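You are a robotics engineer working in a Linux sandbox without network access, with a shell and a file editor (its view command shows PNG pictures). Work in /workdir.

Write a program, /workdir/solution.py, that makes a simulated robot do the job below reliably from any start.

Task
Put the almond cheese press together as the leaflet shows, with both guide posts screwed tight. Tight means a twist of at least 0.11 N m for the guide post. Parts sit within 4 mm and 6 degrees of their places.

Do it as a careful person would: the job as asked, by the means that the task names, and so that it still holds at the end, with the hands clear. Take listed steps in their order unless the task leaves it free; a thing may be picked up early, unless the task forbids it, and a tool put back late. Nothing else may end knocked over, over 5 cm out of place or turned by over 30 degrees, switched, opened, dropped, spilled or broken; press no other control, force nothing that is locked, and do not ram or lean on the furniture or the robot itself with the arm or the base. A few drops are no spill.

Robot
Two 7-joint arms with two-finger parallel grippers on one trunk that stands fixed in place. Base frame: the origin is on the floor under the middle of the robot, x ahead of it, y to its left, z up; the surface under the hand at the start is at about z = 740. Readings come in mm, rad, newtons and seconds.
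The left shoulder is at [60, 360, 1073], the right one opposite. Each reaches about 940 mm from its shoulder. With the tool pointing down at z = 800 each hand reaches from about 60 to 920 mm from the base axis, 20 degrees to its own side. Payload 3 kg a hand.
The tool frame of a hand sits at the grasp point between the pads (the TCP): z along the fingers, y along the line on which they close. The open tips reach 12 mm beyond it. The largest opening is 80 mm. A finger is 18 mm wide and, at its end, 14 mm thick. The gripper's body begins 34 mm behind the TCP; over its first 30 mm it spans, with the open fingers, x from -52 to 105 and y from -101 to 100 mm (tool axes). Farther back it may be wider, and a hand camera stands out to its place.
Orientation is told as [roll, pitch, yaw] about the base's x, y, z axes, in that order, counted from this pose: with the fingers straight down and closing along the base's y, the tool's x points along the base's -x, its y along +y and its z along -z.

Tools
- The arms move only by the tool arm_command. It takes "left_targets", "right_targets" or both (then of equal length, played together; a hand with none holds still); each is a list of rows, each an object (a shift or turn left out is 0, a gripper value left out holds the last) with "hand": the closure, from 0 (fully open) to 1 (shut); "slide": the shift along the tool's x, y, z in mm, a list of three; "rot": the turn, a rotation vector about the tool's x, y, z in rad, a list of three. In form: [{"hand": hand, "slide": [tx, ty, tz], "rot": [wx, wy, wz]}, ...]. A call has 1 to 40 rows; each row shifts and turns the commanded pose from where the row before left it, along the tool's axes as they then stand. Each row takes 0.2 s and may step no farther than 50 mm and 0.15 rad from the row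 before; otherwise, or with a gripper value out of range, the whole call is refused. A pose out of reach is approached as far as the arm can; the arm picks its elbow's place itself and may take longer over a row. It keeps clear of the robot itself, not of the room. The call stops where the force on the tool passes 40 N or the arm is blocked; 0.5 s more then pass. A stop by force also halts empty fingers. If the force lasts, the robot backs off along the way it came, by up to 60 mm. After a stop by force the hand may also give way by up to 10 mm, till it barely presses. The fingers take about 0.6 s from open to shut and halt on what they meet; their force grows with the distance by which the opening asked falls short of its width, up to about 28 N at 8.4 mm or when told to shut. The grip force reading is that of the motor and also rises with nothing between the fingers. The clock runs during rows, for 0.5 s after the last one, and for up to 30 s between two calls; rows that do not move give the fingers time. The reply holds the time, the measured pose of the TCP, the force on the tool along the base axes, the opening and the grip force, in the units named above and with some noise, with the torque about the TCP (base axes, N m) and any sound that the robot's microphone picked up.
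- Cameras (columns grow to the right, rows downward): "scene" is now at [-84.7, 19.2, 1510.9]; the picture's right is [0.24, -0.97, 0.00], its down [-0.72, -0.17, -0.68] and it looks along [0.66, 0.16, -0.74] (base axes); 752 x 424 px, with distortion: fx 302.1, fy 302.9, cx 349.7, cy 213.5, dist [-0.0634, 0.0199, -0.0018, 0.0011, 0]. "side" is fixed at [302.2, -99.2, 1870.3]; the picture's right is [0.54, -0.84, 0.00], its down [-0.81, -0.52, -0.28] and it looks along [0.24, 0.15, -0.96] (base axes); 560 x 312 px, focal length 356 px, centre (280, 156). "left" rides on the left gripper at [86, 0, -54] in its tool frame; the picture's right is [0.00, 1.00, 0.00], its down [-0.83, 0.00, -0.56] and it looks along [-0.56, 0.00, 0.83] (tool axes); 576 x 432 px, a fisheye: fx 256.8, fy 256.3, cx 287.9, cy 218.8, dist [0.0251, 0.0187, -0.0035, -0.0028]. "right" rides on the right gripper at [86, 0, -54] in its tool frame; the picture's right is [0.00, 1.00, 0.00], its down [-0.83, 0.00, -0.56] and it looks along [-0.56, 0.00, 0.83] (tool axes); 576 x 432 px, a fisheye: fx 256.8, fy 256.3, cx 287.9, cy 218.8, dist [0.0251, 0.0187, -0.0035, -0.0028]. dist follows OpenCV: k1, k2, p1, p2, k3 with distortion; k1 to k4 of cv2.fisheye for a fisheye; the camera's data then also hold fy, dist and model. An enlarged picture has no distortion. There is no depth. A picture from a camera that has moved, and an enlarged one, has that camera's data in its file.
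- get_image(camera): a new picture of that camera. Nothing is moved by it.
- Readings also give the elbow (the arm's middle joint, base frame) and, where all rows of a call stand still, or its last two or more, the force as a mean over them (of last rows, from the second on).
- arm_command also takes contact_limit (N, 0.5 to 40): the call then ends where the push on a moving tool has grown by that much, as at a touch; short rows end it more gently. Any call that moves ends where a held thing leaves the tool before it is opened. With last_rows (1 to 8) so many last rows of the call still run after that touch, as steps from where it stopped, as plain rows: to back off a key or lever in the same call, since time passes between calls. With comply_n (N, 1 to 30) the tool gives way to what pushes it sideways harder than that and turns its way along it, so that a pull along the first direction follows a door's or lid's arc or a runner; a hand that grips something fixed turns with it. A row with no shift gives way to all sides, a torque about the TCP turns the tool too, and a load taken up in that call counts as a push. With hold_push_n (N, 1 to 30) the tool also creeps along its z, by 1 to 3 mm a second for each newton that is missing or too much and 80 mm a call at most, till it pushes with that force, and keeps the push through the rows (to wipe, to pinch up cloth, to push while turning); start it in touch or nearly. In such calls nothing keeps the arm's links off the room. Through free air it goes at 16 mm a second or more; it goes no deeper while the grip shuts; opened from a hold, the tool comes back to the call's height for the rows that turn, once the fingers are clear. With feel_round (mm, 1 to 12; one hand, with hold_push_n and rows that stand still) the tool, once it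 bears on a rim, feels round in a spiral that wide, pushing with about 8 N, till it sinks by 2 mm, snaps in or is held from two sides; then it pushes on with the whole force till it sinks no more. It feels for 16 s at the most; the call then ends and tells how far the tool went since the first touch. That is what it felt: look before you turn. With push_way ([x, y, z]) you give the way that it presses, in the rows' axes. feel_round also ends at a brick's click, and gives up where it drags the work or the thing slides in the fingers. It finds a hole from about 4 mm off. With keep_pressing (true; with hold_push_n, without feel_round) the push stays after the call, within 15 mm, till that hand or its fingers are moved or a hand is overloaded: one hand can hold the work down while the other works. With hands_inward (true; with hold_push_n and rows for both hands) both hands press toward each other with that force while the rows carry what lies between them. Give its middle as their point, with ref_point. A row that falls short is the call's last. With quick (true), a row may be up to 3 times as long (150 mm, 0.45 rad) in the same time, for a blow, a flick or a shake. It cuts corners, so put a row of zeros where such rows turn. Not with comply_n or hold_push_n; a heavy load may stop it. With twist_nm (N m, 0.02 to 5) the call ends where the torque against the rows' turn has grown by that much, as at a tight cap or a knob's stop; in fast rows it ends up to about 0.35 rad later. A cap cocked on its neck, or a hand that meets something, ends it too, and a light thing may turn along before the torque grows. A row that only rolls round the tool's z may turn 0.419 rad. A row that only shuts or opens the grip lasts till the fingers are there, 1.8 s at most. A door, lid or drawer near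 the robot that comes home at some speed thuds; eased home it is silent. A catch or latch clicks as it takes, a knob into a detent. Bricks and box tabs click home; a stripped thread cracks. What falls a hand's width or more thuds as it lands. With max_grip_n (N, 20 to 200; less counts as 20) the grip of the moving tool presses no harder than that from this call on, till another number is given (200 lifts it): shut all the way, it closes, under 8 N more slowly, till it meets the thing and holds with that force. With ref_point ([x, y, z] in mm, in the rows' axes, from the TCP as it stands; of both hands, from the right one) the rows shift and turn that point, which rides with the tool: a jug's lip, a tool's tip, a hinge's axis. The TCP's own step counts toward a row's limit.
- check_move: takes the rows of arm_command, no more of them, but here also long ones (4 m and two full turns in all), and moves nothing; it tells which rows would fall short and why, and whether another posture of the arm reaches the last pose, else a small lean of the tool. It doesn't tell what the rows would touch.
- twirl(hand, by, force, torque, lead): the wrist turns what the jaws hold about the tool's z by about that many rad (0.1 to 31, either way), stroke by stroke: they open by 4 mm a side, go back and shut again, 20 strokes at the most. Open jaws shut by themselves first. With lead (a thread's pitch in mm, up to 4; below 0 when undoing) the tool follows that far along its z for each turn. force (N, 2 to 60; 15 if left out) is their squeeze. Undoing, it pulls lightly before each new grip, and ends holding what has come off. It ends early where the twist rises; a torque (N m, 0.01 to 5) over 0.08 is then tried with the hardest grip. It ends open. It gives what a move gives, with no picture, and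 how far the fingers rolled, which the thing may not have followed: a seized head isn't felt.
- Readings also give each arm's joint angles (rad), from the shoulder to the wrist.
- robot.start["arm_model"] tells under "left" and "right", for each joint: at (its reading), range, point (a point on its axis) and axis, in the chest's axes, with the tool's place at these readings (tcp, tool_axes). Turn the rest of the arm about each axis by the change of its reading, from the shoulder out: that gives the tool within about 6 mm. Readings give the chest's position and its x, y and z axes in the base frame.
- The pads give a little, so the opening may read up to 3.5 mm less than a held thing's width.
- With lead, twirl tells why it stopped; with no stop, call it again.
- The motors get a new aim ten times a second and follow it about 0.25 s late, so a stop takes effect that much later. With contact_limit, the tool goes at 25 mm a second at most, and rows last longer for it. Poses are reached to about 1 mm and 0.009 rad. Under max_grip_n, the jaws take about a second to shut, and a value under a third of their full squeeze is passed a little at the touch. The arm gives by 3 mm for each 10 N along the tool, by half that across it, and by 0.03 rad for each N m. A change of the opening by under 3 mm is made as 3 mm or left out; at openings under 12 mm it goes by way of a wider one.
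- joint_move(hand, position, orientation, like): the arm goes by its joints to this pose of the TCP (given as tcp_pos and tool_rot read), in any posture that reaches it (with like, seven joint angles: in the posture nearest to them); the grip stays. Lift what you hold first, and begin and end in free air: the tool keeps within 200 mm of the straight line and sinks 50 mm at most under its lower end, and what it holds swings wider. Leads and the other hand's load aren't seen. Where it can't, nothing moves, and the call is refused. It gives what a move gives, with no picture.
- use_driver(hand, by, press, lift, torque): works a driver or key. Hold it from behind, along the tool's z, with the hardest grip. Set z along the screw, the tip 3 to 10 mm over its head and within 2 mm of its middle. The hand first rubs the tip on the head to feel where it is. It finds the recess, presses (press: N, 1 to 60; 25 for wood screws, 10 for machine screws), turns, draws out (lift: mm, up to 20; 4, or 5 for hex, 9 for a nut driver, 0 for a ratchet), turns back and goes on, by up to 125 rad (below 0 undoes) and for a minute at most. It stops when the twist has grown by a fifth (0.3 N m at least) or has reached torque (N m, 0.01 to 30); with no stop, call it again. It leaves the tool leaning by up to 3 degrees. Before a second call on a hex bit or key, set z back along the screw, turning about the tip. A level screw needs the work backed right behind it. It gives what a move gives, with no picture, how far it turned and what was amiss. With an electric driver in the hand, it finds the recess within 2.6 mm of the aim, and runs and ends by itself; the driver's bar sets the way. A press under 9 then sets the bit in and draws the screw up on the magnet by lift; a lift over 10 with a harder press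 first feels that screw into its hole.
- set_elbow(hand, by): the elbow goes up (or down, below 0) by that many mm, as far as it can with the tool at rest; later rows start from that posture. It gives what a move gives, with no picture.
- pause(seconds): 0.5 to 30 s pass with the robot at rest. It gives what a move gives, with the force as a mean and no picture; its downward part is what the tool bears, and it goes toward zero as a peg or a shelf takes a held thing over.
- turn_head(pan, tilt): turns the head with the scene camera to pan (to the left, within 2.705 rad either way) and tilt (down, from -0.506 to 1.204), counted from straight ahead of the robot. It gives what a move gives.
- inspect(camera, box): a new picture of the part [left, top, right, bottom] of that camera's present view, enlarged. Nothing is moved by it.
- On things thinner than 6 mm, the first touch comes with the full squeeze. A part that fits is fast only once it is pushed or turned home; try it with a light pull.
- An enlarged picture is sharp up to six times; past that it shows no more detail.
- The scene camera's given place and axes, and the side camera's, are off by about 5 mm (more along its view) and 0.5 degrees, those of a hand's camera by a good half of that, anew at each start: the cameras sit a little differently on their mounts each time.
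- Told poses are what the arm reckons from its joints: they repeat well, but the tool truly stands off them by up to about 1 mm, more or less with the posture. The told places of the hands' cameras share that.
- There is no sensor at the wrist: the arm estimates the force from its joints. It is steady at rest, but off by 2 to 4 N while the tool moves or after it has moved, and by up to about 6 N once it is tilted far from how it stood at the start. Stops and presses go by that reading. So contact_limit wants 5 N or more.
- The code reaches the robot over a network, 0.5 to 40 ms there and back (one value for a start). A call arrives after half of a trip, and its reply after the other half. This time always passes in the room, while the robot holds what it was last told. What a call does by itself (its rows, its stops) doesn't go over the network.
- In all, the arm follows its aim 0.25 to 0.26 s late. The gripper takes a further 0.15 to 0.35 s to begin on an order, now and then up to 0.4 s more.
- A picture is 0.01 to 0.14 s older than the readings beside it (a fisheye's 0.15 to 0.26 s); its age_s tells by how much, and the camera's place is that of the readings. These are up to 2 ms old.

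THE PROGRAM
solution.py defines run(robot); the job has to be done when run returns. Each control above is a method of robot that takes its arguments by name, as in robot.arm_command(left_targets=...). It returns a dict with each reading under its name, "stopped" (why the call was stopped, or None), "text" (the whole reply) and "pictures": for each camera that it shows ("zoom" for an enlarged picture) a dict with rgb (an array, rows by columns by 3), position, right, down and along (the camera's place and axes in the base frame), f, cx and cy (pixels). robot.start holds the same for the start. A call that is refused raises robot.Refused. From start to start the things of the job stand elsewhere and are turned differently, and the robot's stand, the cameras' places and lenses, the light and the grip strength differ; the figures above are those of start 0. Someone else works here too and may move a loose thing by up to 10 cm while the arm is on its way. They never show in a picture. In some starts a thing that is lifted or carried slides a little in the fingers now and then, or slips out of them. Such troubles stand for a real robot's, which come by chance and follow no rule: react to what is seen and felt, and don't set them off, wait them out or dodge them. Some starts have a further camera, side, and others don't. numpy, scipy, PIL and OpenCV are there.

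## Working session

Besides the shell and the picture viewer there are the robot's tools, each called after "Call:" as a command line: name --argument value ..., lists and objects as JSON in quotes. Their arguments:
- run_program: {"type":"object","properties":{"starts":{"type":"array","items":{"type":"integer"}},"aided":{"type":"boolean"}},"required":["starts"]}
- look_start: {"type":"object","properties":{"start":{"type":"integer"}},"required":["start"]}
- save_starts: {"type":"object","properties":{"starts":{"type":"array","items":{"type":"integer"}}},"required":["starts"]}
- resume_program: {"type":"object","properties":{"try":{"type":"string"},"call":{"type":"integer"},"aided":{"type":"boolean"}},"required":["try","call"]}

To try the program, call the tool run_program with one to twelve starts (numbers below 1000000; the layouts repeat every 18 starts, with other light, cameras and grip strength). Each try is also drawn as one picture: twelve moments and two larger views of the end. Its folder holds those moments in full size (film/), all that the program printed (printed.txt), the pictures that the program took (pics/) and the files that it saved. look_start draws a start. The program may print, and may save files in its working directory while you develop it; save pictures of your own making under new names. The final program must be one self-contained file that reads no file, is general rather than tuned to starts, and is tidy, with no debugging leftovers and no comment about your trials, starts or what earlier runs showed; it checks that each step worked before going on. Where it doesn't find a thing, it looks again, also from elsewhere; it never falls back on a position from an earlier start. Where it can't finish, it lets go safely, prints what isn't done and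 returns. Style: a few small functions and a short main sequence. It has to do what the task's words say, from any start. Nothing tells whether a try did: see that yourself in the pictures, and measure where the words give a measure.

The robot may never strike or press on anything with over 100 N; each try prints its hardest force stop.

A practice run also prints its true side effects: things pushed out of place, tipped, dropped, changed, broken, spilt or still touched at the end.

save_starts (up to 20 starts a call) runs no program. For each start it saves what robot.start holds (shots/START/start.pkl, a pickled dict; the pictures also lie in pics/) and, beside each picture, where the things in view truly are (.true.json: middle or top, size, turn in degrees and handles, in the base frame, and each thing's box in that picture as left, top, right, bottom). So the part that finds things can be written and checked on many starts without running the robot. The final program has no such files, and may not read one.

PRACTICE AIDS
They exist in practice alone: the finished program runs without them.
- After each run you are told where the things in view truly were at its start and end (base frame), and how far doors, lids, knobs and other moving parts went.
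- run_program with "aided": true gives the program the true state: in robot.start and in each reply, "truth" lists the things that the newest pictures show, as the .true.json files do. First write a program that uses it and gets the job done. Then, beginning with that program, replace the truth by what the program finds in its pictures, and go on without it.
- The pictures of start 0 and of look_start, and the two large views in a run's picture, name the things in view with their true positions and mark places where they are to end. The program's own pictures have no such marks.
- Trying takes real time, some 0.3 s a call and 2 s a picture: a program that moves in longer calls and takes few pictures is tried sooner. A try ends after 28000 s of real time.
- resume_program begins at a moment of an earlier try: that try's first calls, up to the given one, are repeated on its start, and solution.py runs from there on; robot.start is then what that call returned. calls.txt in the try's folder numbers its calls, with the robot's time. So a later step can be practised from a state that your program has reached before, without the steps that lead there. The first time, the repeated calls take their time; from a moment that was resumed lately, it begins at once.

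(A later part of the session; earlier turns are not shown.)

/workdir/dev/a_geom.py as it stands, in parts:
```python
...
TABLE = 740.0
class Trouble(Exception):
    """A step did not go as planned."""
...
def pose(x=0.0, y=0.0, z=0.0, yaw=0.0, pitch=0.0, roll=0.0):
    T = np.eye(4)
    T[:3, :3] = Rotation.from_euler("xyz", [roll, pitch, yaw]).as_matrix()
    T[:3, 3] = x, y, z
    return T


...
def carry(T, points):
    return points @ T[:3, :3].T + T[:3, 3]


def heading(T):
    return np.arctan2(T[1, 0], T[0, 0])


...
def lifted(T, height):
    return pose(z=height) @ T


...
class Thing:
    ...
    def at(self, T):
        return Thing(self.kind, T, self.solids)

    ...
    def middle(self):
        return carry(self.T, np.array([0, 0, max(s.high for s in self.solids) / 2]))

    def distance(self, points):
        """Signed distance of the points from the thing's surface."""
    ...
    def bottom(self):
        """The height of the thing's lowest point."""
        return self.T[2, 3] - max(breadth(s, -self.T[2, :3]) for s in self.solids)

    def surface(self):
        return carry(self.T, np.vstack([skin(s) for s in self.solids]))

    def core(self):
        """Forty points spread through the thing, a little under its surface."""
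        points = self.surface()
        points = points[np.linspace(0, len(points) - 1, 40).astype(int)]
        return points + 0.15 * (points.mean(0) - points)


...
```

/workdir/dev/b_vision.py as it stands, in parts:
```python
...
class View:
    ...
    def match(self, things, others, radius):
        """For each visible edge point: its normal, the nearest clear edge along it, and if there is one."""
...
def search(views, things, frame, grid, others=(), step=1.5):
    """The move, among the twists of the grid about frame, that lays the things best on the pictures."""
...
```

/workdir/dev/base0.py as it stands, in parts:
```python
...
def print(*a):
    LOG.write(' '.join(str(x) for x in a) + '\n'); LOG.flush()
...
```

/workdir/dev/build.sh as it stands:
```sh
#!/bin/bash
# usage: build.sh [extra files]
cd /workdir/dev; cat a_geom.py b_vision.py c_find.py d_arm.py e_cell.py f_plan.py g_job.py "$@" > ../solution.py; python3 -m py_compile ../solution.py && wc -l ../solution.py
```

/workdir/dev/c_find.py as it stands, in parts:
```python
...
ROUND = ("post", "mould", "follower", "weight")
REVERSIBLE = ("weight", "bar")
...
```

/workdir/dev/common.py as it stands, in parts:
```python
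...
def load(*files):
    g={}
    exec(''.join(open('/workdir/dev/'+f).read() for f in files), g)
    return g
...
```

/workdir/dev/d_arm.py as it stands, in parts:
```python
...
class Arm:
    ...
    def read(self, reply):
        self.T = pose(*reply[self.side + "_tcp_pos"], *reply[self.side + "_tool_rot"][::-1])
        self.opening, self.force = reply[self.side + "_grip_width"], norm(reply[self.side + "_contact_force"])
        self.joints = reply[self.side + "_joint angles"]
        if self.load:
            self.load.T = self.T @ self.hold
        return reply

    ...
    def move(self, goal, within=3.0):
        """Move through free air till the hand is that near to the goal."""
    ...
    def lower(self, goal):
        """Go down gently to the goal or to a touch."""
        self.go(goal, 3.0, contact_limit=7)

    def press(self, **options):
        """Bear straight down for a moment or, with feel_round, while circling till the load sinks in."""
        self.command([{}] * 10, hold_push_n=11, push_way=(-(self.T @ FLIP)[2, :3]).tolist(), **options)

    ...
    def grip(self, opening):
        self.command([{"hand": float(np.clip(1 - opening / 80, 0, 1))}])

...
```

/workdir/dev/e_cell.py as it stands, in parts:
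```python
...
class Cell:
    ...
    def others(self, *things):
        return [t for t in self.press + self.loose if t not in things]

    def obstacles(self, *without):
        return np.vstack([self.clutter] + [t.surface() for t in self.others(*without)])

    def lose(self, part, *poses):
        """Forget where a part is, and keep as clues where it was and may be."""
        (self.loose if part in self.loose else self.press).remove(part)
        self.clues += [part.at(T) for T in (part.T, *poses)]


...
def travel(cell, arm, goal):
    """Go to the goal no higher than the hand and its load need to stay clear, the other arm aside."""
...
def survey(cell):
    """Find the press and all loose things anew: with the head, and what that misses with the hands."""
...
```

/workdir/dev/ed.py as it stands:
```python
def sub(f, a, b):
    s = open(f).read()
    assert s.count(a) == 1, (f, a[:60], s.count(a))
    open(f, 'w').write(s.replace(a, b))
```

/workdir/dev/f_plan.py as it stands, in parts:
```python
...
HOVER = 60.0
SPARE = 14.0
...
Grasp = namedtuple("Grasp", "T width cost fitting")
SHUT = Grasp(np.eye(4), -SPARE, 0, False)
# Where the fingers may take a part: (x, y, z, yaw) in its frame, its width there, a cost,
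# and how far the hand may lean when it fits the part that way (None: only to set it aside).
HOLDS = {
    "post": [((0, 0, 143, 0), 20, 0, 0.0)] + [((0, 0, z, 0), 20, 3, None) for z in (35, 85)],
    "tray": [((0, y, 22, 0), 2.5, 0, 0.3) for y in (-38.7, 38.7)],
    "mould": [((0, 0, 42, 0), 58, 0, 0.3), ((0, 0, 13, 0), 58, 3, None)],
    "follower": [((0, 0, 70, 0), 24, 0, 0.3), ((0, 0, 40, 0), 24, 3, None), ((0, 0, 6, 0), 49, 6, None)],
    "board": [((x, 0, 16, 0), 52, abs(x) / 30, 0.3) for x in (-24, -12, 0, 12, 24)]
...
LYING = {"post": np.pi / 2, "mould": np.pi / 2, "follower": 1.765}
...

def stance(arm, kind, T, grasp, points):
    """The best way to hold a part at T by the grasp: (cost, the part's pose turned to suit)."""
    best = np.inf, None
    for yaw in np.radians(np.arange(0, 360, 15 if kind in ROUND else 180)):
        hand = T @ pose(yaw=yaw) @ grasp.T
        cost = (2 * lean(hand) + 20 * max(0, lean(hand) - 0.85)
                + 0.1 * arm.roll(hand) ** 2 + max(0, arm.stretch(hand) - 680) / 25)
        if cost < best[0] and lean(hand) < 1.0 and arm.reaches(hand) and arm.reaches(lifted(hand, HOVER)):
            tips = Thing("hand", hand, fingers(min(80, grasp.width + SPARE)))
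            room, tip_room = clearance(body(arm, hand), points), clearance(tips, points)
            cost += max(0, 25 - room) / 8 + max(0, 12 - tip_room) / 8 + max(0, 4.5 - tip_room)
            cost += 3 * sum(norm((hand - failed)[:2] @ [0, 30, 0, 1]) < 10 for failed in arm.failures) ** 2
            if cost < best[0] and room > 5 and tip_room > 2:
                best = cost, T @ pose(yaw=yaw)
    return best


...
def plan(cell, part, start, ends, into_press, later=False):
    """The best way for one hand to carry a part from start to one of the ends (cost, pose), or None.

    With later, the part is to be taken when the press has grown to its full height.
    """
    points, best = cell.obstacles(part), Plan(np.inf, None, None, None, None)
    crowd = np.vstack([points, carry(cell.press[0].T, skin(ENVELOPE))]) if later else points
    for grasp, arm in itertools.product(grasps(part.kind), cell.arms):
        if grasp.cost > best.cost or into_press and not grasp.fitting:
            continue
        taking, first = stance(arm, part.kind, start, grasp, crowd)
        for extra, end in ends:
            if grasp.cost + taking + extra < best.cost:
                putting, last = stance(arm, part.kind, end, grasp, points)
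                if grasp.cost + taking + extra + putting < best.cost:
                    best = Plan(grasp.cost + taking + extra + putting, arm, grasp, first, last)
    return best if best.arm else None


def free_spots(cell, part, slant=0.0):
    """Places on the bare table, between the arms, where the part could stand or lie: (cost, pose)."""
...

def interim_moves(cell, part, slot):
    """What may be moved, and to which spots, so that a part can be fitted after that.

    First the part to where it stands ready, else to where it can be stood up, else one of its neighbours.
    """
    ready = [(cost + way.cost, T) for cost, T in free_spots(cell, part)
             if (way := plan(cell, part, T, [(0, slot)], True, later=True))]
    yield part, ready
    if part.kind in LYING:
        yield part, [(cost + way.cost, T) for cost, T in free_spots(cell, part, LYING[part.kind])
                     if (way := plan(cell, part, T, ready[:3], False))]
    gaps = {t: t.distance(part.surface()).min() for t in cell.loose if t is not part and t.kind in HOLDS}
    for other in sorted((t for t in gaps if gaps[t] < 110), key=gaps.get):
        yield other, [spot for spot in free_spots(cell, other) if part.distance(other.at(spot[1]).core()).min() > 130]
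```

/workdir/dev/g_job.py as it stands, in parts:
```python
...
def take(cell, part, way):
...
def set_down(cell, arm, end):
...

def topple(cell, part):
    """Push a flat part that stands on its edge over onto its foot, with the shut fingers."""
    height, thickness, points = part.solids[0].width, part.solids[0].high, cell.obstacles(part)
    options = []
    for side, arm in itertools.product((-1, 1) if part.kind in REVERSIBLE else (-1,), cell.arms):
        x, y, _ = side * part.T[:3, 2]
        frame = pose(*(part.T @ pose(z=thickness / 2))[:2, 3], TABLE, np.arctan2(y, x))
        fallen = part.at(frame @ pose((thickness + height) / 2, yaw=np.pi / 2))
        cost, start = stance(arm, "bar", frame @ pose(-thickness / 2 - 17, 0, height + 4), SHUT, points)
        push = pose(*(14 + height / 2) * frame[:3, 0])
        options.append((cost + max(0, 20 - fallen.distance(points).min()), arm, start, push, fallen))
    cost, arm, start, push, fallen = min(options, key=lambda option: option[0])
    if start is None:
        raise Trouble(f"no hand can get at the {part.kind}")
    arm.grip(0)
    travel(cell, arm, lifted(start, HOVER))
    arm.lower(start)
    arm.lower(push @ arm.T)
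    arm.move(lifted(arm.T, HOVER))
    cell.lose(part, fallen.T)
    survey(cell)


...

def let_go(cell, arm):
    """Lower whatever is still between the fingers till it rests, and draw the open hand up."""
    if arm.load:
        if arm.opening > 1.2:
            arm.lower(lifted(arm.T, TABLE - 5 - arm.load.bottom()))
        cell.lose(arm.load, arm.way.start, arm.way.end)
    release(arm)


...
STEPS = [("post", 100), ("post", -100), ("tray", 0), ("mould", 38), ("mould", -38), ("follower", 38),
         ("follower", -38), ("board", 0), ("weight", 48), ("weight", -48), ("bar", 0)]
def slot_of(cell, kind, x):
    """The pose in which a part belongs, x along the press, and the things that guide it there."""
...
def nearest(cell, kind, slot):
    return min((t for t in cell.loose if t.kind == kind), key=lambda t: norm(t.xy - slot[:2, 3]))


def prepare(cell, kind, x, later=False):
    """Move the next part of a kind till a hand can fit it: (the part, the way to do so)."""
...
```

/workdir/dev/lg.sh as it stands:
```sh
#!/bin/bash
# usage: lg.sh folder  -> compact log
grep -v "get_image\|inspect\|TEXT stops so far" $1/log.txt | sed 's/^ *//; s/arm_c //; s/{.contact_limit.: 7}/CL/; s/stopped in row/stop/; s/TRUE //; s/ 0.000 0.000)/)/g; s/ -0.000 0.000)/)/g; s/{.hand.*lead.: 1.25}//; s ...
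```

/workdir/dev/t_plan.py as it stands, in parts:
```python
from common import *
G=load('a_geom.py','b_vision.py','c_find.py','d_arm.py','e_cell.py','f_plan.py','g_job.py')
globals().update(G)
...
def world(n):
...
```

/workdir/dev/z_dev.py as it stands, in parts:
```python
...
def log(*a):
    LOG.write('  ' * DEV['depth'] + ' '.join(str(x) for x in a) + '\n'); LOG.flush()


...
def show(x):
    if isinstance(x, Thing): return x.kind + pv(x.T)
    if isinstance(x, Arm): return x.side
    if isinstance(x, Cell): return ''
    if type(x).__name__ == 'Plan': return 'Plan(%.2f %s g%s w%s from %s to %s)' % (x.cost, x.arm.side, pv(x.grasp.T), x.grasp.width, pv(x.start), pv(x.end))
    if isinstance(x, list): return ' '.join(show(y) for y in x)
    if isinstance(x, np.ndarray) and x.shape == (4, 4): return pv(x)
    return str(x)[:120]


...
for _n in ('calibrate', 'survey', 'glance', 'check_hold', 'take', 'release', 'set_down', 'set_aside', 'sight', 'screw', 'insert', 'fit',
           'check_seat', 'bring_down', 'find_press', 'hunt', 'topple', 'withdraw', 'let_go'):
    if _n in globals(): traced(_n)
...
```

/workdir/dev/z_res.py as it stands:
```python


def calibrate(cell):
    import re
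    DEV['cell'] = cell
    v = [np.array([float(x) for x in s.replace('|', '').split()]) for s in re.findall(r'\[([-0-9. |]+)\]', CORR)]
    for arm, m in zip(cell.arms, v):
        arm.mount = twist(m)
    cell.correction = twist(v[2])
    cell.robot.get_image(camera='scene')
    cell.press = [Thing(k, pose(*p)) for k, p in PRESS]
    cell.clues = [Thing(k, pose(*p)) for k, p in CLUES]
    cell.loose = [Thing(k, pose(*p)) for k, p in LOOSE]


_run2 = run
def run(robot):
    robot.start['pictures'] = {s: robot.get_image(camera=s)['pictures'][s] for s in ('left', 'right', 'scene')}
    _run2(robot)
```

View /workdir/runs/022_start100/film.png

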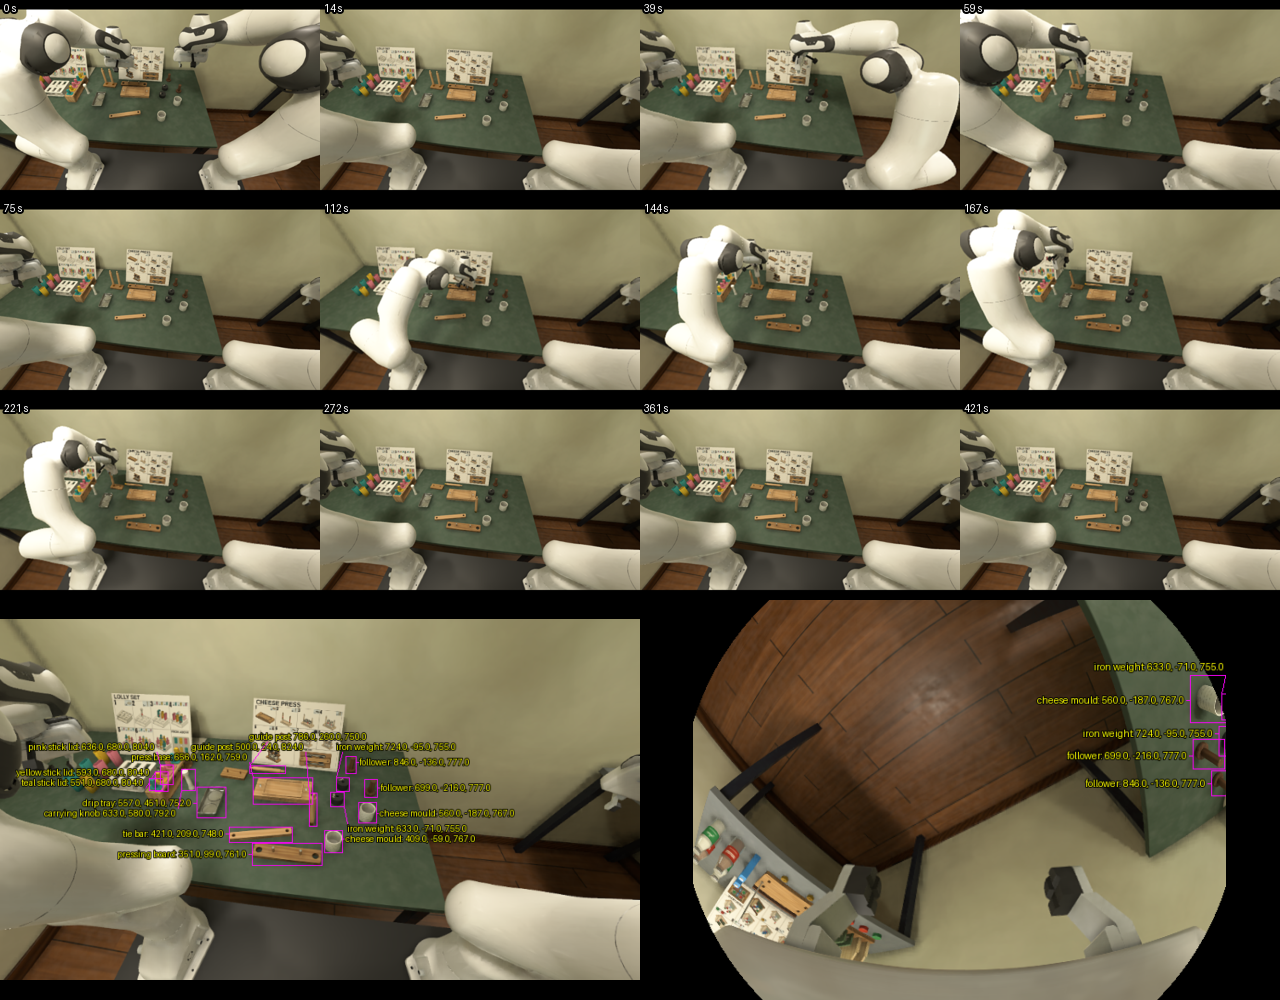

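```bash
cd /workdir/dev; cat > t_slips.py <<'EOF'
import glob, re, numpy as np, sys
for lg in sorted(glob.glob('/workdir/runs/0[12]*/log.txt')):
    if lg.split('/')[3][:3] < sys.argv[1]: continue
    L = [l.strip() for l in open(lg)]
    kind = None
    for i, l in enumerate(L):
        if l.startswith('> take'): kind = l.split()[2].split('(')[0]; p0 = None; t0 = None; last = None
        m = re.match(r'#\d+ t(\d+) arm_c (\w) (\d+).*?\[([-0-9., ]+)\] \[', l)
        if m and kind:
            p = np.array(eval(m.group(4)))
            if p0 is None and m.group(3) == '1' and last is not None and 'contact_limit' in last: p0, t0 = p, int(m.group(1))
            last = l
            if 'held thing left' in l and 'DEV' not in l and p0 is not None:
                nxt = next((x for x in L[i:i + 120] if x.startswith('LOCATE')), '')
                print(lg.split('/')[3], kind, 'dt', int(m.group(1)) - t0, 'moved', (p - p0).round(), re.search(r'row \d+', l).group(0), 'of', m.group(3), '->', re.sub(r".*'mid', array\(([^)]*)\), ('tilt \d+').*", r'\1 \2', nxt)[:60], 'from', p0.round())
        if 'TROUBLE the' in l and 'slipped' in l and 'TROUBLE' not in L[i - 1] and 'TROUBLE' not in L[i - 2]:
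            print(lg.split('/')[3], kind, 'slipped at check', (p - p0).round() if p0 is not None else '')
EOF
python3 t_slips.py 013
```

```text
013_start11 board dt 9 moved [-435. -226.   25.] row 3 of 3 -> [ 356.09, -148.41,  761.  ] 'tilt 0' from [836. 149. 773.]
014_start104 follower dt 6 moved [-57. 276.  46.] row 9 of 12 -> [590.11,  53.32, 759.29] 'tilt 100' from [ 600. -236.  811.]
014_start105 mould dt 6 moved [-136.  148.  150.] row 10 of 10 -> [513.32,  87.82, 775.59] 'tilt 106' from [707. -78. 782.]
014_start107 board dt 45 moved [ 0.  1. 25.] row 4 of 4 -> [384.64, -98.57, 761.  ] 'tilt 0' from [ 376. -125.  756.]
019_start107 mould dt 4 moved [ -0.   1. 111.] row 4 of 4 -> [498.84, -33.86, 767.5 ] 'tilt 0' from [510. -27. 782.]
019_start107 follower dt 1 moved [-0.  0. 30.] row 4 of 4 -> [657.05, -37.72, 776.  ] 'tilt 0' from [665. -31. 810.]
019_start112 board dt 4 moved [-0.  0. 86.] row 2 of 2 -> [772.56, 181.05, 761.  ] 'tilt 0' from [773. 199. 773.]
019_start113 follower dt 5 moved [ -1.   0. 224.] row 6 of 6 -> LOCATE hunt117 follower [ 645.32 -357.75] 9s None [([643.0,  from [ 646. -358.  810.]
019_start113 bar dt 5 moved [  0.  -0. 135.] row 4 of 4 -> [441.99, 348.57, 748.  ] 'tilt 0' from [474. 350. 756.]
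019_start115 weight dt 6 moved [-252.  235.   26.] row 6 of 7 -> [462.11, -82.57, 755.5 ] 'tilt 0' from [ 707. -234.  760.]
019_start115 bar dt 5 moved [ 15. 173. 189.] row 6 of 6 -> [593.12, 227.63, 748.  ] 'tilt 0' from [573.  43. 756.]
020_start115 post slipped at check [-0.  0. 30.]
020_start115 tray dt 1 moved [-0. -0. 30.] row 4 of 4 -> [567.  , 246.92, 752.  ] 'tilt 0' from [562. 213. 762.]
020_start115 follower dt 14 moved [-410.  340.   28.] row 3 of 3 -> [554.34, 179.55, 760.  ] 'tilt 99' from [ 909. -116.  810.]
020_start117 mould dt 5 moved [  0.   0. 209.] row 6 of 6 -> [ 837.59, -111.92,  767.5 ] 'tilt 0' from [722. -38. 782.]
020_start117 follower dt 99 moved [ 0.  0. 26.] row 3 of 3 -> [ 664.75, -118.78,  776.  ] 'tilt 0' from [ 664. -118.  810.]
020_start121 mould dt 1 moved [ 0.  1. 30.] row 4 of 4 -> [664.75, -61.43, 767.5 ] 'tilt 0' from [666. -61. 781.]
020_start121 weight dt 12 moved [-442.  190.   40.] row 6 of 6 -> [464.61,  -5.13, 755.5 ] 'tilt 0' from [ 897. -172.  763.]
020_start122 follower dt 4 moved [-28. 152.  64.] row 5 of 11 -> [ 513.66, -139.33,  767.46] 'tilt 85' from [ 600. -236.  810.]
022_start104 post slipped at check [-0.  0. 31.]
```

```bash
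cd /workdir/dev; python3 - <<'EOF'
from ed import sub
s = open('f_plan.py').read()
i = s.index('def interim_moves(')
s = s[:i] + '''def staging(cell, part, slot):
    """Spots for a part on its way to a slot: first those where it stands ready, then those to stand it up from."""
    ready = [(cost + way.cost, T) for cost, T in free_spots(cell, part)
             if (way := plan(cell, part, T, [(0, slot)], True, later=True))]
    yield ready
    if part.kind in LYING:
        yield [(cost + way.cost, T) for cost, T in free_spots(cell, part, LYING[part.kind])
               if (way := plan(cell, part, T, ready[:3], False))]


def hindrances(cell, part, goals):
    """The loose parts that keep the hands from taking a part to one of the goals, the nearest first."""
    gaps = {t: t.distance(part.surface()).min() for t in cell.loose if t is not part and t.kind in HOLDS}
    near, cleared = sorted((t for t in gaps if gaps[t] < 110), key=gaps.get), copy.copy(cell)
    cleared.loose = [t for t in cell.loose if t not in near]
    return near if plan(cleared, part, part.T, goals, False) else []


# A push starts with the shut fingers at the origin of its frame and runs along the frame's x.
Push = namedtuple("Push", "cost frame stroke outcome")


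def tippings(cell, part):
    """The pushes that lay a flat part from its edge onto its foot."""
    height, thickness = part.solids[0].width, part.solids[0].high
    for side in (-1, 1) if part.kind in REVERSIBLE else (-1,):
        x, y, _ = side * part.T[:3, 2]
        frame = pose(*(part.T @ pose(z=thickness / 2))[:2, 3], TABLE, np.arctan2(y, x))
        fallen = part.at(frame @ pose((thickness + height) / 2, yaw=np.pi / 2))
        yield Push(max(0, 20 - fallen.distance(cell.obstacles(part)).min()),
                   frame @ pose(-thickness / 2 - 20, 0, height + 4), 17 + height / 2, fallen.T)


def shoves(cell, part, goals):
    """The pushes that slide a part over the table to where a hand can take it to one of the goals."""
    points = cell.obstacles(part)
    for yaw, length in itertools.product(np.radians(range(0, 360, 30)), (30, 60, 120)):
        frame = pose(*part.middle[:2], TABLE, yaw)
        x, y, _ = carry(inv(frame), part.surface()).T
        poses = [pose(*step * frame[:3, 0]) @ part.T for step in range(15, length + 1, 15)]
        if part.bottom() < TABLE + 3 and all(part.at(T).distance(points).min() > 2 for T in poses):
            if way := plan(cell, part, poses[-1], goals, False):
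                yield Push(way.cost + length / 40, frame @ pose(x[abs(y) < 20].min() - 18, 0, 18), length + 6, poses[-1])


'''
open('f_plan.py', 'w').write(s)
sub('f_plan.py', 'SHUT = Grasp(np.eye(4), -SPARE, 0, False)\n', 'SHUT = [Grasp(pose(pitch=pitch), -SPARE, 0, False) for pitch in (0, 0.3, 0.6)]\n')
s = open('g_job.py').read()
i, j = s.index('def topple('), s.index('def let_go(')
s = s[:i] + '''def push(cell, part, pushes):
    """Make the best of the pushes on a part, and look where it has gone."""
    options = []
    for option, arm, tips in itertools.product(pushes, cell.arms, SHUT):
        shift = pose(*option.stroke * option.frame[:3, 0])
        points = np.vstack([cell.obstacles(), carry(inv(shift), cell.obstacles(part))])
        cost, start = stance(arm, part.kind, option.frame, tips, points, any_turn=True)
        if start is not None:
            options.append((cost + option.cost, arm, start @ tips.T, shift, option.outcome))
    if not options:
        raise Trouble(f"no hand can get at the {part.kind}")
    _, arm, start, shift, outcome = min(options, key=lambda option: option[0])
    arm.grip(0)
    travel(cell, arm, lifted(start, HOVER))
    arm.move(lifted(start, HOVER), 1.5)
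    arm.lower(start)
    arm.lower(shift @ arm.T)
    arm.move(lifted(arm.T, HOVER))
    cell.lose(part, outcome)
    survey(cell)


def relocate(cell, part, spots):
    """Carry a part to the best of the spots; returns whether a hand could."""
    if way := plan(cell, part, part.T, spots, False):
        take(cell, part, way)
        set_down(cell, way.arm, way.end)
    return way is not None


def set_aside(cell, part, slot):
    """Make the next move that brings a part nearer to being fitted."""
    if part.kind not in LYING and abs(part.T[2, 2]) < 0.35:
        return push(cell, part, tippings(cell, part))
    goals = []
    for spots in staging(cell, part, slot):
        if relocate(cell, part, spots):
            return None
        goals += spots[:3]
    for other in hindrances(cell, part, goals):
        spots = [(cost, T) for cost, T in free_spots(cell, other) if part.distance(other.at(T).core()).min() > 130]
        if relocate(cell, other, spots):
            return None
    return push(cell, part, shoves(cell, part, goals))


''' + s[j:]
open('g_job.py', 'w').write(s)
sub('f_plan.py', 'def stance(arm, kind, T, grasp, points):', 'def stance(arm, T, grasp, points, turnable):')
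sub('f_plan.py', '15 if kind in ROUND else 180', '15 if turnable else 180')
sub('f_plan.py', 'stance(arm, part.kind, start, grasp, crowd)', 'stance(arm, start, grasp, crowd, part.kind in ROUND)')
sub('f_plan.py', 'stance(arm, part.kind, end, grasp, points)', 'stance(arm, end, grasp, points, part.kind in ROUND)')
sub('g_job.py', 'stance(arm, part.kind, option.frame, tips, points, any_turn=True)', 'stance(arm, option.frame, tips, points, True)')
sub('z_dev.py', "'topple'", "'push'")
sub('z_dev.py', "    if isinstance(x, list):", "    if type(x).__name__ == 'generator': return ''\n    if isinstance(x, list):")
EOF
cat t_plan.py; ./lg.sh ../runs/022_start100 200 | grep -A22 "^LOCATE" | head -30; grep "^corr" ../runs/022_start100/log.txt; grep -n "DEV DROP" -A8 ../runs/022_start100/log.txt | cut -c1-150
```

```text
from common import *
G=load('a_geom.py','b_vision.py','c_find.py','d_arm.py','e_cell.py','f_plan.py','g_job.py')
globals().update(G)
class Fake:
    def __init__(s,n): s.start=pickle.load(open(f'/workdir/shots/{n}/start.pkl','rb'))
def world(n):
    cell=Cell(Fake(n))
    for t in truth(n):
        k=NAMES[t['name']]; y=np.radians(t['yaw'])
        T=pose(*t['centre'][:2],t['foot_top_z'][0],y)
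        if k=='leaflet': T=T@pose(0,-96.5,2,roll=np.radians(60))
        (cell.press if k=='base' else cell.loose).append(Thing(k,T))
    cell.bare=AREA[(AREA[:,1]>-440)&(AREA[:,0]>290)][::3]+[0,0,740]
    cl=[np.zeros((0,3))]
    for f in glob.glob(f'/workdir/shots/{n}/pics/*scene.true.json'):
        for t in json.load(open(f))['things']:
            if t['name'] not in NAMES and 'leaflet' not in t['name']:
                cl.append(Thing('x',pose(*t['centre'][:2],t['foot_top_z'][0],np.radians(t['yaw'])),[Prism(*t['size'][:2],0,t['size'][2],1.0)]).surface())
    cell.clutter=np.vstack(cl)
    return cell
def d(w): return '%s p%.2f x%.0f c%.1f'%(w.arm.side[0],Rotation.from_matrix(w.grasp.T[:3,:3]).as_euler('xyz')[1],w.grasp.T[0,3],w.cost)
def take(cell,part,way): out.append(part.kind[:3]+'['+d(way)+']'); cell.cur=part
def set_down(cell,arm,end): cell.cur.T=end; out.append('@%d,%d'%tuple(end[:2,3]))
def persist(cell,f,*a): return f(cell,*a)
G.update(take=take,set_down=set_down,insert=lambda c,a,e:setattr(c.cur,'T',e),withdraw=lambda *a:0,sight=lambda *a:np.eye(4),screw=lambda *a:0,persist=persist,calibrate=lambda c:0,survey=lambda c:0,travel=lambda *a:0)
if __name__=='__main__':
  for n in range(int(sys.argv[1]),18,2):
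    out=[]; t0=time.time(); c=world(n); G['Cell']=lambda r:c
    try: G['run'](None)
    except Exception as e: out.append('FAIL %r'%e)
    print(n,'%.0fs'%(time.time()-t0),' '.join(out),flush=True)
LOCATE hunt039 post [688.96 309.41] 11s ('post(789.2 345.7 750.0 | -1.603 1.566 0.000)', 'mid', array([786.51, 261.28, 750.43]), 'tilt 90', array([0.76, 0.69, 0.74, 0.61, 0.69, 0.72])) [([747.0, 443.0
base(655.8 162.5 740.0 | 1.579) [656.0, 162.0] z[740.0, 779.0] yaw -90.0 tilt 0 err [-0.19  0.52]
leaflet(824.9 140.7 742.0 | -1.600 0.000 1.047) 
board(350.2 99.6 740.0 | -1.570) [351.0, 99.0] z[740.0, 782.0] yaw 90.0 tilt 0 err [-0.76  0.64]
bar(420.6 210.4 740.0 | 1.806) [421.0, 209.0] z[740.0, 756.0] yaw 103.0 tilt 0 err [-0.36  1.39]
stand(742.1 412.5 740.0 | 1.477) [744.0, 411.0] z[740.0, 768.0] yaw -95.0 tilt 0 err [-1.94  1.52]
post(744.5 444.2 754.0 | 1.471) [747.0, 443.0] z[754.0, 923.0] yaw -95.0 tilt 0 err [-2.48  1.19]
tray(554.9 449.2 740.0 | 0.055) [557.0, 451.0] z[740.0, 764.0] yaw -177.0 tilt 0 err [-2.14 -1.76]
mould(410.3 -59.4 740.0 | 0.000) [409.0, -59.0] z[740.0, 795.0] yaw 179.0 tilt 0 err [ 1.27 -0.43]
mould(561.8 -188.3 740.0 | 0.000) [560.0, -187.0] z[740.0, 795.0] yaw 142.0 tilt 0 err [ 1.79 -1.25]
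follower(846.1 -135.4 740.0 | 0.000) [846.0, -136.0] z[740.0, 815.0] yaw -13.0 tilt 0 err [0.07 0.63]
follower(701.0 -216.7 740.0 | 0.000) [699.0, -216.0] z[740.0, 815.0] yaw -155.0 tilt 0 err [ 1.99 -0.7 ]
weight(724.8 -95.0 740.0 | 0.000) [724.0, -95.0] z[740.0, 771.0] yaw 127.0 tilt 0 err [0.82 0.04]
weight(634.1 -70.9 740.0 | 0.000) [633.0, -71.0] z[740.0, 771.0] yaw 176.0 tilt 0 err [1.07 0.08]
post(789.2 345.7 750.0 | -1.603 1.566 0.000) [786.0, 260.0] z[740.0, 761.0] yaw -2.0 tilt 90 err [ 3.21 85.73]
> fit  post 100
> set_aside  post(789.2 345.7 750.0 | -1.603 1.566 0.000) (655.0 262.5 771.0 | 1.579)
> take  post(744.5 444.2 754.0 | 1.471) Plan(0.42 left g(0.0 0.0 143.0 | 0.000) w20 from (744.5 444.2 754.0 | -0.623) to (500.0 25.0 740.0 | -1.309))
#130 t209 l 1  [666.2, 161.9, 990.2] [-0.002, -0.002, 1.423] F [-1.7, -1.4, 0.5] w 34.1 q [0.3 0.3 0. ] 
#131 t213 l 16  [744.7, 443.6, 956.4] [0.0, 0.0, -0.627] F [-2.1, -2.0, 0.3] w 34.1 q [-0.3  0.6  0.2] 
> glance  left post(744.5 444.2 754.0 | -0.623)
fit40 post(743.9 445.3 755.5 | -0.623) d [-2.38 -0.32 1.49 | 0.0000 0.0000 -0.0000] q 0.79 like 0.53 [747.0, 443.0] z[754.0, 923.0] yaw -95.0 tilt 0 err [-3.1   2.32]
fit41 post(745.4 444.6 754.4 | -0.623) d [-1.69 -0.22 0.44 | 0.0000 0.0000 -0.0000] q 0.75 like 0.53 [747.0, 443.0] z[754.0, 923.0] yaw -95.0 tilt 0 err [-1.6   1.63]
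corr ['[-88.13 0.31 56.35 | 1.8778 1.8795 0.5832]', '[-88.57 -1.30 54.67 | 1.8780 1.8770 0.5788]'] [0.30 -0.69 3.78 | -0.0138 0.0012 -0.0032]
150:    #104 t150 arm_c l 5  [689.2, 309.3, 939.0] [-0.002, 0.003, -1.084] F [-1.3, -0.3, -0.4] w 0.0 q [ 0.3  0.4 -0.2] DEV DROP: the held thing left
151:    !! TROUBLE the left hand was stopped: DEV DROP: the held thing left the tool
152:  !! TROUBLE the left hand was stopped: DEV DROP: the held thing left the tool
153-> let_go  left
154-  > release left
155-    #106 t152 arm_c l 1  [689.2, 309.3, 939.1] [-0.002, 0.002, -1.084] F [-1.3, -0.3, -0.4] w 34.1 q [ 0.3  0.4 -0.2] 
156-    #107 t153 arm_c l 2  [688.8, 310.1, 999.1] [-0.002, 0.003, -1.084] F [-1.5, -0.7, -0.2] w 34.1 q [ 0.3  0.3 -0.2] 
157-> survey 
158-  #108 t157 arm_c l 16  [330.5, 709.1, 1098.2] [-0.003, -0.004, 0.597] F [-2.1, -1.5, -0.1] w 34.1 q [-0.3 -0.4 -0.6] 
159-  #109 get_image {'camera': 'scene'} pic 32
160-  #110 inspect {'camera': 'scene', 'box': [308, 137, 534, 316]} pic 33
```

```bash
cd /workdir/dev; cat > t_fallen.py <<'EOF'
import t_plan
from t_plan import *
rng = np.random.default_rng(int(sys.argv[1]))
def push(cell, part, pushes):
    options = []
    for option, arm, tips in itertools.product(pushes, cell.arms, SHUT):
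        shift = pose(*option.stroke * option.frame[:3, 0])
        points = np.vstack([cell.obstacles(), carry(inv(shift), cell.obstacles(part))])
        cost, start = stance(arm, option.frame, tips, points, True)
        if start is not None: options.append((cost + option.cost, option))
    if not options: raise Trouble('no push')
    o = min(options, key=lambda o: o[0])[1]
    t_plan.out.append('PUSH %.0f deg %.0f mm' % (np.degrees(heading(o.frame)), o.stroke)); part.T = o.outcome
G['push'] = push
for trial in range(int(sys.argv[2])):
    n = int(rng.integers(18)); c = world(n); t_plan.out = []
    for k in ('board', 'bar'):
        try: prepare(c, k, 0, True)
        except Trouble: pass
    kind = sys.argv[3]
    for k, x in STEPS:
        if k == kind: break
        s = slot_of(c, k, x)[0]; p = nearest(c, k, s); c.loose.remove(p); p.T = s; c.press.append(p)
    slot = slot_of(c, kind, x)[0]; part = nearest(c, kind, slot); home = part.xy.copy()
    while True:
        xy = home + rng.random() * (slot[:2, 3] - home) + rng.normal(size=2) * 70
        T = pose(0, 0, 0, rng.random() * 6.28, LYING.get(kind, 0)); t = part.at(T)
        T = pose(*xy - t.middle[:2], TABLE - t.bottom()) @ T
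        if part.at(T).distance(c.obstacles(part)).min() > 0 and all(o.distance(part.at(T).surface()).min() > 0 for o in c.others(part)): break
    part.T = T; t_plan.out = []; t0 = time.time()
    G['nearest'] = lambda *a: part
    try: prepare(c, kind, x)
    except Trouble as e: t_plan.out.append('FAIL %s' % e)
    G['nearest'] = nearest
    print(n, kind, xy.round(), 'rel base', (xy - c.press[0].xy).round(), 'yaw %.0f' % np.degrees(np.arctan2(T[1, 2], T[0, 2])), '%.0fs' % (time.time() - t0), ' '.join(t_plan.out), flush=True)
EOF
(timeout 560 python3 t_fallen.py 0 16 post > /tmp/f0.txt 2>&1 &  timeout 560 python3 t_fallen.py 1 12 follower > /tmp/f1.txt 2>&1; wait); cat /tmp/f0.txt /tmp/f1.txt
```

```text
15 post [881. 265.] rel base [182. 103.] yaw 107 26s pos[l p0.00 x0 c0.8] @375,125 pos[l p-0.90 x-8 c16.6] @400,225
11 post [858. 184.] rel base [149.  94.] yaw 131 28s pos[l p1.50 x10 c26.2] @400,350 pos[l p-0.90 x-8 c14.1] @525,0
11 post [787. 120.] rel base [78. 30.] yaw -98 30s pos[l p-1.50 x-10 c34.0] @600,25 pos[l p-0.90 x-8 c15.6] @525,0
1 post [759. 222.] rel base [105.  96.] yaw 99 71s PUSH 180 deg 36 mm pos[l p1.50 x10 c25.9] @350,-150 pos[r p-0.90 x-8 c14.8] @525,-175
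17 post [724. 293.] rel base [ 67. 130.] yaw -68 60s PUSH -30 deg 36 mm pos[l p-1.49 x-10 c35.1] @450,-175 pos[r p-0.90 x-8 c14.2] @475,75
12 post [579.  31.] rel base [-125.  -78.] yaw -119 2s pos[l p-0.90 x-8 c17.4] @500,-25
0 post [618. 241.] rel base [-20. 178.] yaw -158 31s pos[l p1.50 x10 c29.7] @350,100 pos[l p-0.90 x-8 c15.8] @350,150
12 post [835. -17.] rel base [ 131. -126.] yaw 115 76s PUSH 60 deg 36 mm pos[l p1.20 x9 c29.4] @575,0 pos[l p-0.90 x-8 c15.1] @500,-25
14 post [941. 377.] rel base [238. 209.] yaw 117 44s FAIL no push
3 post [754. -71.] rel base [  91. -127.] yaw -76 29s pos[r p1.50 x10 c32.6] @650,-200 pos[r p-0.90 x-8 c14.3] @500,-25
17 post [670. 352.] rel base [ 13. 189.] yaw -176 24s pos[l p1.49 x10 c32.4] @550,-200 pos[r p-0.90 x-8 c14.2] @475,75
14 post [925. 248.] rel base [222.  80.] yaw -150 1s pos[l p-0.90 x-8 c14.2] @450,100
15 post [691. 331.] rel base [ -8. 169.] yaw 153 26s pos[l p1.50 x10 c25.7] @350,150 pos[l p-0.90 x-8 c15.5] @375,125
8 post [816. 170.] rel base [155. 132.] yaw 95 34s FAIL no push
6 post [796.  98.] rel base [80. 43.] yaw -102 25s pos[l p-1.49 x-10 c32.3] @425,-200 pos[r p-0.90 x-8 c14.4] @575,-25
14 post [808. 273.] rel base [105. 105.] yaw -86 24s pos[l p-1.50 x-10 c27.7] @350,325 pos[l p-0.90 x-8 c16.1] @450,100
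8 follower [ 800. -182.] rel base [ 139. -220.] yaw 119 40s fol[r p-1.49 x0 c32.3] @425,225 fol[l p-0.90 x-8 c17.5] @500,250
9 follower [475. 191.] rel base [-172.   11.] yaw -90 38s fol[r p1.34 x5 c27.5] @400,250 fol[l p-0.90 x-8 c17.6] @475,200
1 follower [ 750. -263.] rel base [  96. -389.] yaw -99 7s fol[r p-0.90 x-8 c17.6] @550,-100
5 follower [517. -26.] rel base [-132.  -62.] yaw -11 47s fol[l p-1.34 x-5 c27.2] @450,0 fol[l p-0.90 x-8 c17.0] @425,-25
7 follower [ 815. -112.] rel base [  49. -285.] yaw -139 33s fol[r p1.49 x10 c32.3] @350,250 fol[l p-0.90 x-8 c17.6] @525,225
9 follower [470. 161.] rel base [-177.  -19.] yaw -147 37s fol[r p1.34 x10 c28.0] @400,200 fol[l p-0.90 x-8 c17.3] @475,200
14 follower [514.  80.] rel base [-189.  -88.] yaw -77 6s fol[l p-0.90 x-8 c17.0] @450,0
4 follower [599. -28.] rel base [ -67. -202.] yaw 29 46s fol[r p-1.34 x-5 c27.0] @600,-75 fol[r p-0.90 x-8 c17.2] @550,-50
3 follower [481.   4.] rel base [-182.  -52.] yaw -59 55s fol[l p-1.34 x-5 c26.3] @500,-25 fol[l p-0.90 x-8 c16.9] @500,50
15 follower [556. -33.] rel base [-143. -195.] yaw -70 7s fol[r p-0.90 x-8 c17.5] @550,-25
17 follower [749. -28.] rel base [  92. -191.] yaw 152 43s fol[r p-1.34 x-5 c26.5] @575,-50 fol[r p-0.90 x-8 c16.7] @500,50
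17 follower [544.   5.] rel base [-113. -158.] yaw 23 45s fol[r p-1.34 x-5 c26.5] @575,-50 fol[r p-0.90 x-8 c16.7] @500,50
```

```bash
cd /workdir/dev; sed -i 's/(30, 60, 120))/(30, 60, 120, 210))/' f_plan.py; cat > z_cfg.py <<EOF

CORR = "$(grep '^corr' ../runs/022_start100/log.txt)"
PRESS = [('base', (655.8, 162.5, 740, 1.579))]
CLUES = [('post', (689, 309, 800))]
LOOSE = []
STEPS = STEPS[:2]
EOF
./build.sh z_dev.py z_cfg.py z_res.py
```

```text
1657 ../solution.py
```

Call:
resume_program --try "022_start100" --call 107 --aided true

```text
start 100: the program ran to its end; ended at 407 s after 49 calls; force stops 0; side effects: none; picture: runs/023_start100/film.png
truly, at the start (base frame, mm): press base middle [656.0, 162.0, 759.0], turned -90.0 degrees; drip tray middle [557.0, 451.0, 752.0], turned -177.0 degrees; cheese mould middle [409.0, -59.0, 767.0], turned 179.0 degrees; follower middle [846.0, -136.0, 777.0], turned -13.0 degrees; iron weight middle [724.0, -95.0, 755.0], turned 127.0 degrees; cheese mould middle [560.0, -187.0, 767.0], turned 142.0 degrees; follower middle [699.0, -216.0, 777.0], turned -155.0 degrees; iron weight middle [633.0, -71.0, 755.0], turned 176.0 degrees; pressing board middle [763.0, 190.0, 761.0], turned 88.0 degrees; tie bar middle [421.0, 209.0, 748.0], turned 103.0 degrees; guide post middle [747.0, 443.0, 838.0], turned -95.0 degrees; guide post middle [741.0, 380.0, 838.0], turned -95.0 degrees; peg block middle [744.0, 411.0, 754.0], turned -95.0 degrees; cheese press leaflet middle [924.0, 137.0, 873.0], turned -92.0 degrees; carrying knob middle [633.0, 580.0, 792.0], turned -90.0 degrees
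truly, at the end (base frame, mm): press base middle [656.0, 162.0, 759.0], turned -90.0 degrees; drip tray middle [557.0, 451.0, 752.0], turned -177.0 degrees; cheese mould middle [409.0, -59.0, 767.0], turned 179.0 degrees; follower middle [846.0, -136.0, 777.0], turned -13.0 degrees; iron weight middle [724.0, -95.0, 755.0], turned 127.0 degrees; cheese mould middle [560.0, -187.0, 767.0], turned 142.0 degrees; follower middle [699.0, -216.0, 777.0], turned -155.0 degrees; iron weight middle [633.0, -71.0, 755.0], turned 176.0 degrees; pressing board middle [351.0, 99.0, 761.0], turned 90.0 degrees; tie bar middle [421.0, 209.0, 748.0], turned 103.0 degrees; guide post middle [747.0, 443.0, 838.0], turned -95.0 degrees; guide post middle [786.0, 260.0, 750.0], turned -2.0 degrees; teal stick lid middle [551.0, 680.0, 804.0], turned 0.0 degrees; yellow stick lid middle [593.0, 680.0, 804.0], turned 0.0 degrees; pink stick lid middle [636.0, 680.0, 804.0], turned 0.0 degrees; carrying knob middle [633.0, 580.0, 792.0], turned -90.0 degrees
Setback: no hand can get at the post.
Setback: no hand can get at the post.
Setback: no hand can get at the post.
Setback: no hand can get at the post.
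Setback: no hand can get at the post.
Setback: no hand can get at the post.
Setback: no hand can get at the post.
Setback: no hand can get at the post.
Stopped: the setbacks did not end. Not done: post, post.
real 649 s cpu 442 s
```

```bash
cd /workdir/dev; cat > t_sh.py <<'EOF'
from t_plan import *
d = pickle.load(open('../runs/022_start100/hunt039.pkl', 'rb'))
c = world(10)
ts = [Thing(k, T) for k, T, ss in d['known']]
c.press = [t for t in ts if t.kind == 'base']; c.loose = [t for t in ts if t.kind != 'base']
part = Thing('post', pose(789.2, 345.7, 750, -1.603, 1.566)); c.loose.append(part)
slot = slot_of(c, 'post', 100)[0]
goals = [g for spots in staging(c, part, slot) for g in spots[:3]]
print(len(goals), [t.kind for t in hindrances(c, part, goals)])
points = c.obstacles(part)
for yaw, length in itertools.product(np.radians(range(0, 360, 30)), (30, 45, 60, 120, 210)):
    frame = pose(*part.middle[:2], TABLE, yaw)
    poses = [pose(*step * frame[:3, 0]) @ part.T for step in range(15, length + 1, 15)]
    free = all(part.at(T).distance(points).min() > 2 for T in poses)
    if free:
        w = plan(c, part, poses[-1], goals, False); w2 = plan(c, part, poses[-1], [(0, poses[-1])], False)
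        x, y, _ = carry(inv(frame), part.surface()).T
        f = frame @ pose(x[abs(y) < 20].min() - 18, 0, 18); shift = pose(*(length + 6) * frame[:3, 0])
        pts = np.vstack([c.obstacles(), carry(inv(shift), points)])
        print(round(np.degrees(yaw)), length, w and round(w.cost), w2 and round(w2.cost), [round(stance(a, f, g, pts, True)[0], 1) for a in c.arms for g in SHUT])
EOF
python3 t_sh.py
```

```text
6 []
0 30 None None [np.float64(1.9), np.float64(4.8), inf, inf, inf, inf]
30 30 None None [np.float64(0.9), np.float64(3.9), inf, inf, inf, inf]
60 30 None None [np.float64(0.9), np.float64(3.6), inf, inf, inf, inf]
60 45 None None [np.float64(0.9), np.float64(3.7), inf, inf, inf, inf]
60 60 None None [np.float64(0.9), np.float64(4.1), inf, inf, inf, inf]
90 30 None None [np.float64(2.1), np.float64(4.8), inf, inf, inf, inf]
90 45 None None [np.float64(2.1), np.float64(4.8), inf, inf, inf, inf]
90 60 None None [np.float64(2.1), np.float64(4.8), inf, inf, inf, inf]
90 120 None None [np.float64(2.1), np.float64(4.8), inf, inf, inf, inf]
180 30 None None [inf, inf, inf, inf, inf, inf]
180 45 29 15 [inf, inf, inf, inf, inf, inf]
180 60 28 13 [inf, inf, inf, inf, inf, inf]
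210 30 None None [inf, inf, inf, inf, inf, inf]
210 45 29 18 [inf, inf, inf, inf, inf, inf]
210 60 None None [inf, inf, inf, inf, inf, inf]
240 30 None None [inf, inf, inf, inf, inf, inf]
240 45 None None [inf, inf, inf, inf, inf, inf]
240 60 None None [inf, inf, inf, inf, inf, inf]
240 120 None None [inf, inf, inf, inf, inf, inf]
270 30 None None [np.float64(3.6), np.float64(7.2), inf, inf, inf, inf]
270 45 None None [np.float64(3.6), np.float64(7.2), inf, inf, inf, inf]
270 60 None None [np.float64(3.6), inf, inf, inf, inf, inf]
270 120 None None [np.float64(3.6), inf, inf, inf, inf, inf]
270 210 None None [np.float64(3.6), inf, inf, inf, inf, inf]
300 30 None None [np.float64(1.2), np.float64(3.0), inf, inf, inf, inf]
300 45 None None [np.float64(1.2), np.float64(3.7), inf, inf, inf, inf]
300 60 None None [np.float64(1.5), np.float64(4.6), np.float64(6.4), inf, inf, inf]
330 30 None None [np.float64(1.2), np.float64(4.4), inf, inf, inf, inf]
```

```bash
cd /workdir/dev; sed -i 's/(30, 60, 120, 210))/(30, 45, 60, 120, 210))/; s/for pitch in (0, 0.3, 0.6)\]/for pitch in (0, -0.3, 0.3, -0.6)]/' f_plan.py; python3 t_sh.py | grep -v "None None"; ./build.sh z_dev.py z_cfg.py z_res.py
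```

```text
6 []
180 45 29 15 [inf, np.float64(4.1), inf, inf, inf, inf, inf, inf]
180 60 28 13 [inf, np.float64(4.2), inf, inf, inf, inf, inf, inf]
210 45 29 18 [inf, np.float64(4.7), inf, inf, inf, inf, inf, inf]
1657 ../solution.py
```

Call:
resume_program --try "022_start100" --call 107 --aided true

```text
start 100: the program ran to its end; ended at 1013 s after 321 calls; force stops 0; side effects: none; picture: runs/024_start100/film.png
truly, at the start (base frame, mm): press base middle [656.0, 162.0, 759.0], turned -90.0 degrees; drip tray middle [557.0, 451.0, 752.0], turned -177.0 degrees; cheese mould middle [409.0, -59.0, 767.0], turned 179.0 degrees; follower middle [846.0, -136.0, 777.0], turned -13.0 degrees; iron weight middle [724.0, -95.0, 755.0], turned 127.0 degrees; cheese mould middle [560.0, -187.0, 767.0], turned 142.0 degrees; follower middle [699.0, -216.0, 777.0], turned -155.0 degrees; iron weight middle [633.0, -71.0, 755.0], turned 176.0 degrees; pressing board middle [763.0, 190.0, 761.0], turned 88.0 degrees; tie bar middle [421.0, 209.0, 748.0], turned 103.0 degrees; guide post middle [747.0, 443.0, 838.0], turned -95.0 degrees; guide post middle [741.0, 380.0, 838.0], turned -95.0 degrees; peg block middle [744.0, 411.0, 754.0], turned -95.0 degrees; cheese press leaflet middle [924.0, 137.0, 873.0], turned -92.0 degrees; carrying knob middle [633.0, 580.0, 792.0], turned -90.0 degrees
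truly, at the end (base frame, mm): press base middle [654.0, 161.0, 759.0], turned -90.0 degrees; drip tray middle [557.0, 451.0, 752.0], turned -177.0 degrees; cheese mould middle [409.0, -59.0, 767.0], turned 179.0 degrees; follower middle [846.0, -136.0, 777.0], turned -13.0 degrees; iron weight middle [724.0, -95.0, 755.0], turned 127.0 degrees; cheese mould middle [560.0, -187.0, 767.0], turned 142.0 degrees; follower middle [699.0, -216.0, 777.0], turned -155.0 degrees; iron weight middle [633.0, -71.0, 755.0], turned 176.0 degrees; pressing board middle [351.0, 99.0, 761.0], turned 90.0 degrees; tie bar middle [414.0, 213.0, 748.0], turned 100.0 degrees; guide post middle [654.0, 261.0, 851.0], turned -120.0 degrees; guide post middle [654.0, 61.0, 851.0], turned 156.0 degrees; teal stick lid middle [551.0, 680.0, 804.0], turned 0.0 degrees; yellow stick lid middle [593.0, 680.0, 804.0], turned 0.0 degrees; pink stick lid middle [636.0, 680.0, 804.0], turned 0.0 degrees; carrying knob middle [633.0, 580.0, 792.0], turned -90.0 degrees
Setback: the post is not where it was.
The press is together.
real 1126 s cpu 281 s
```

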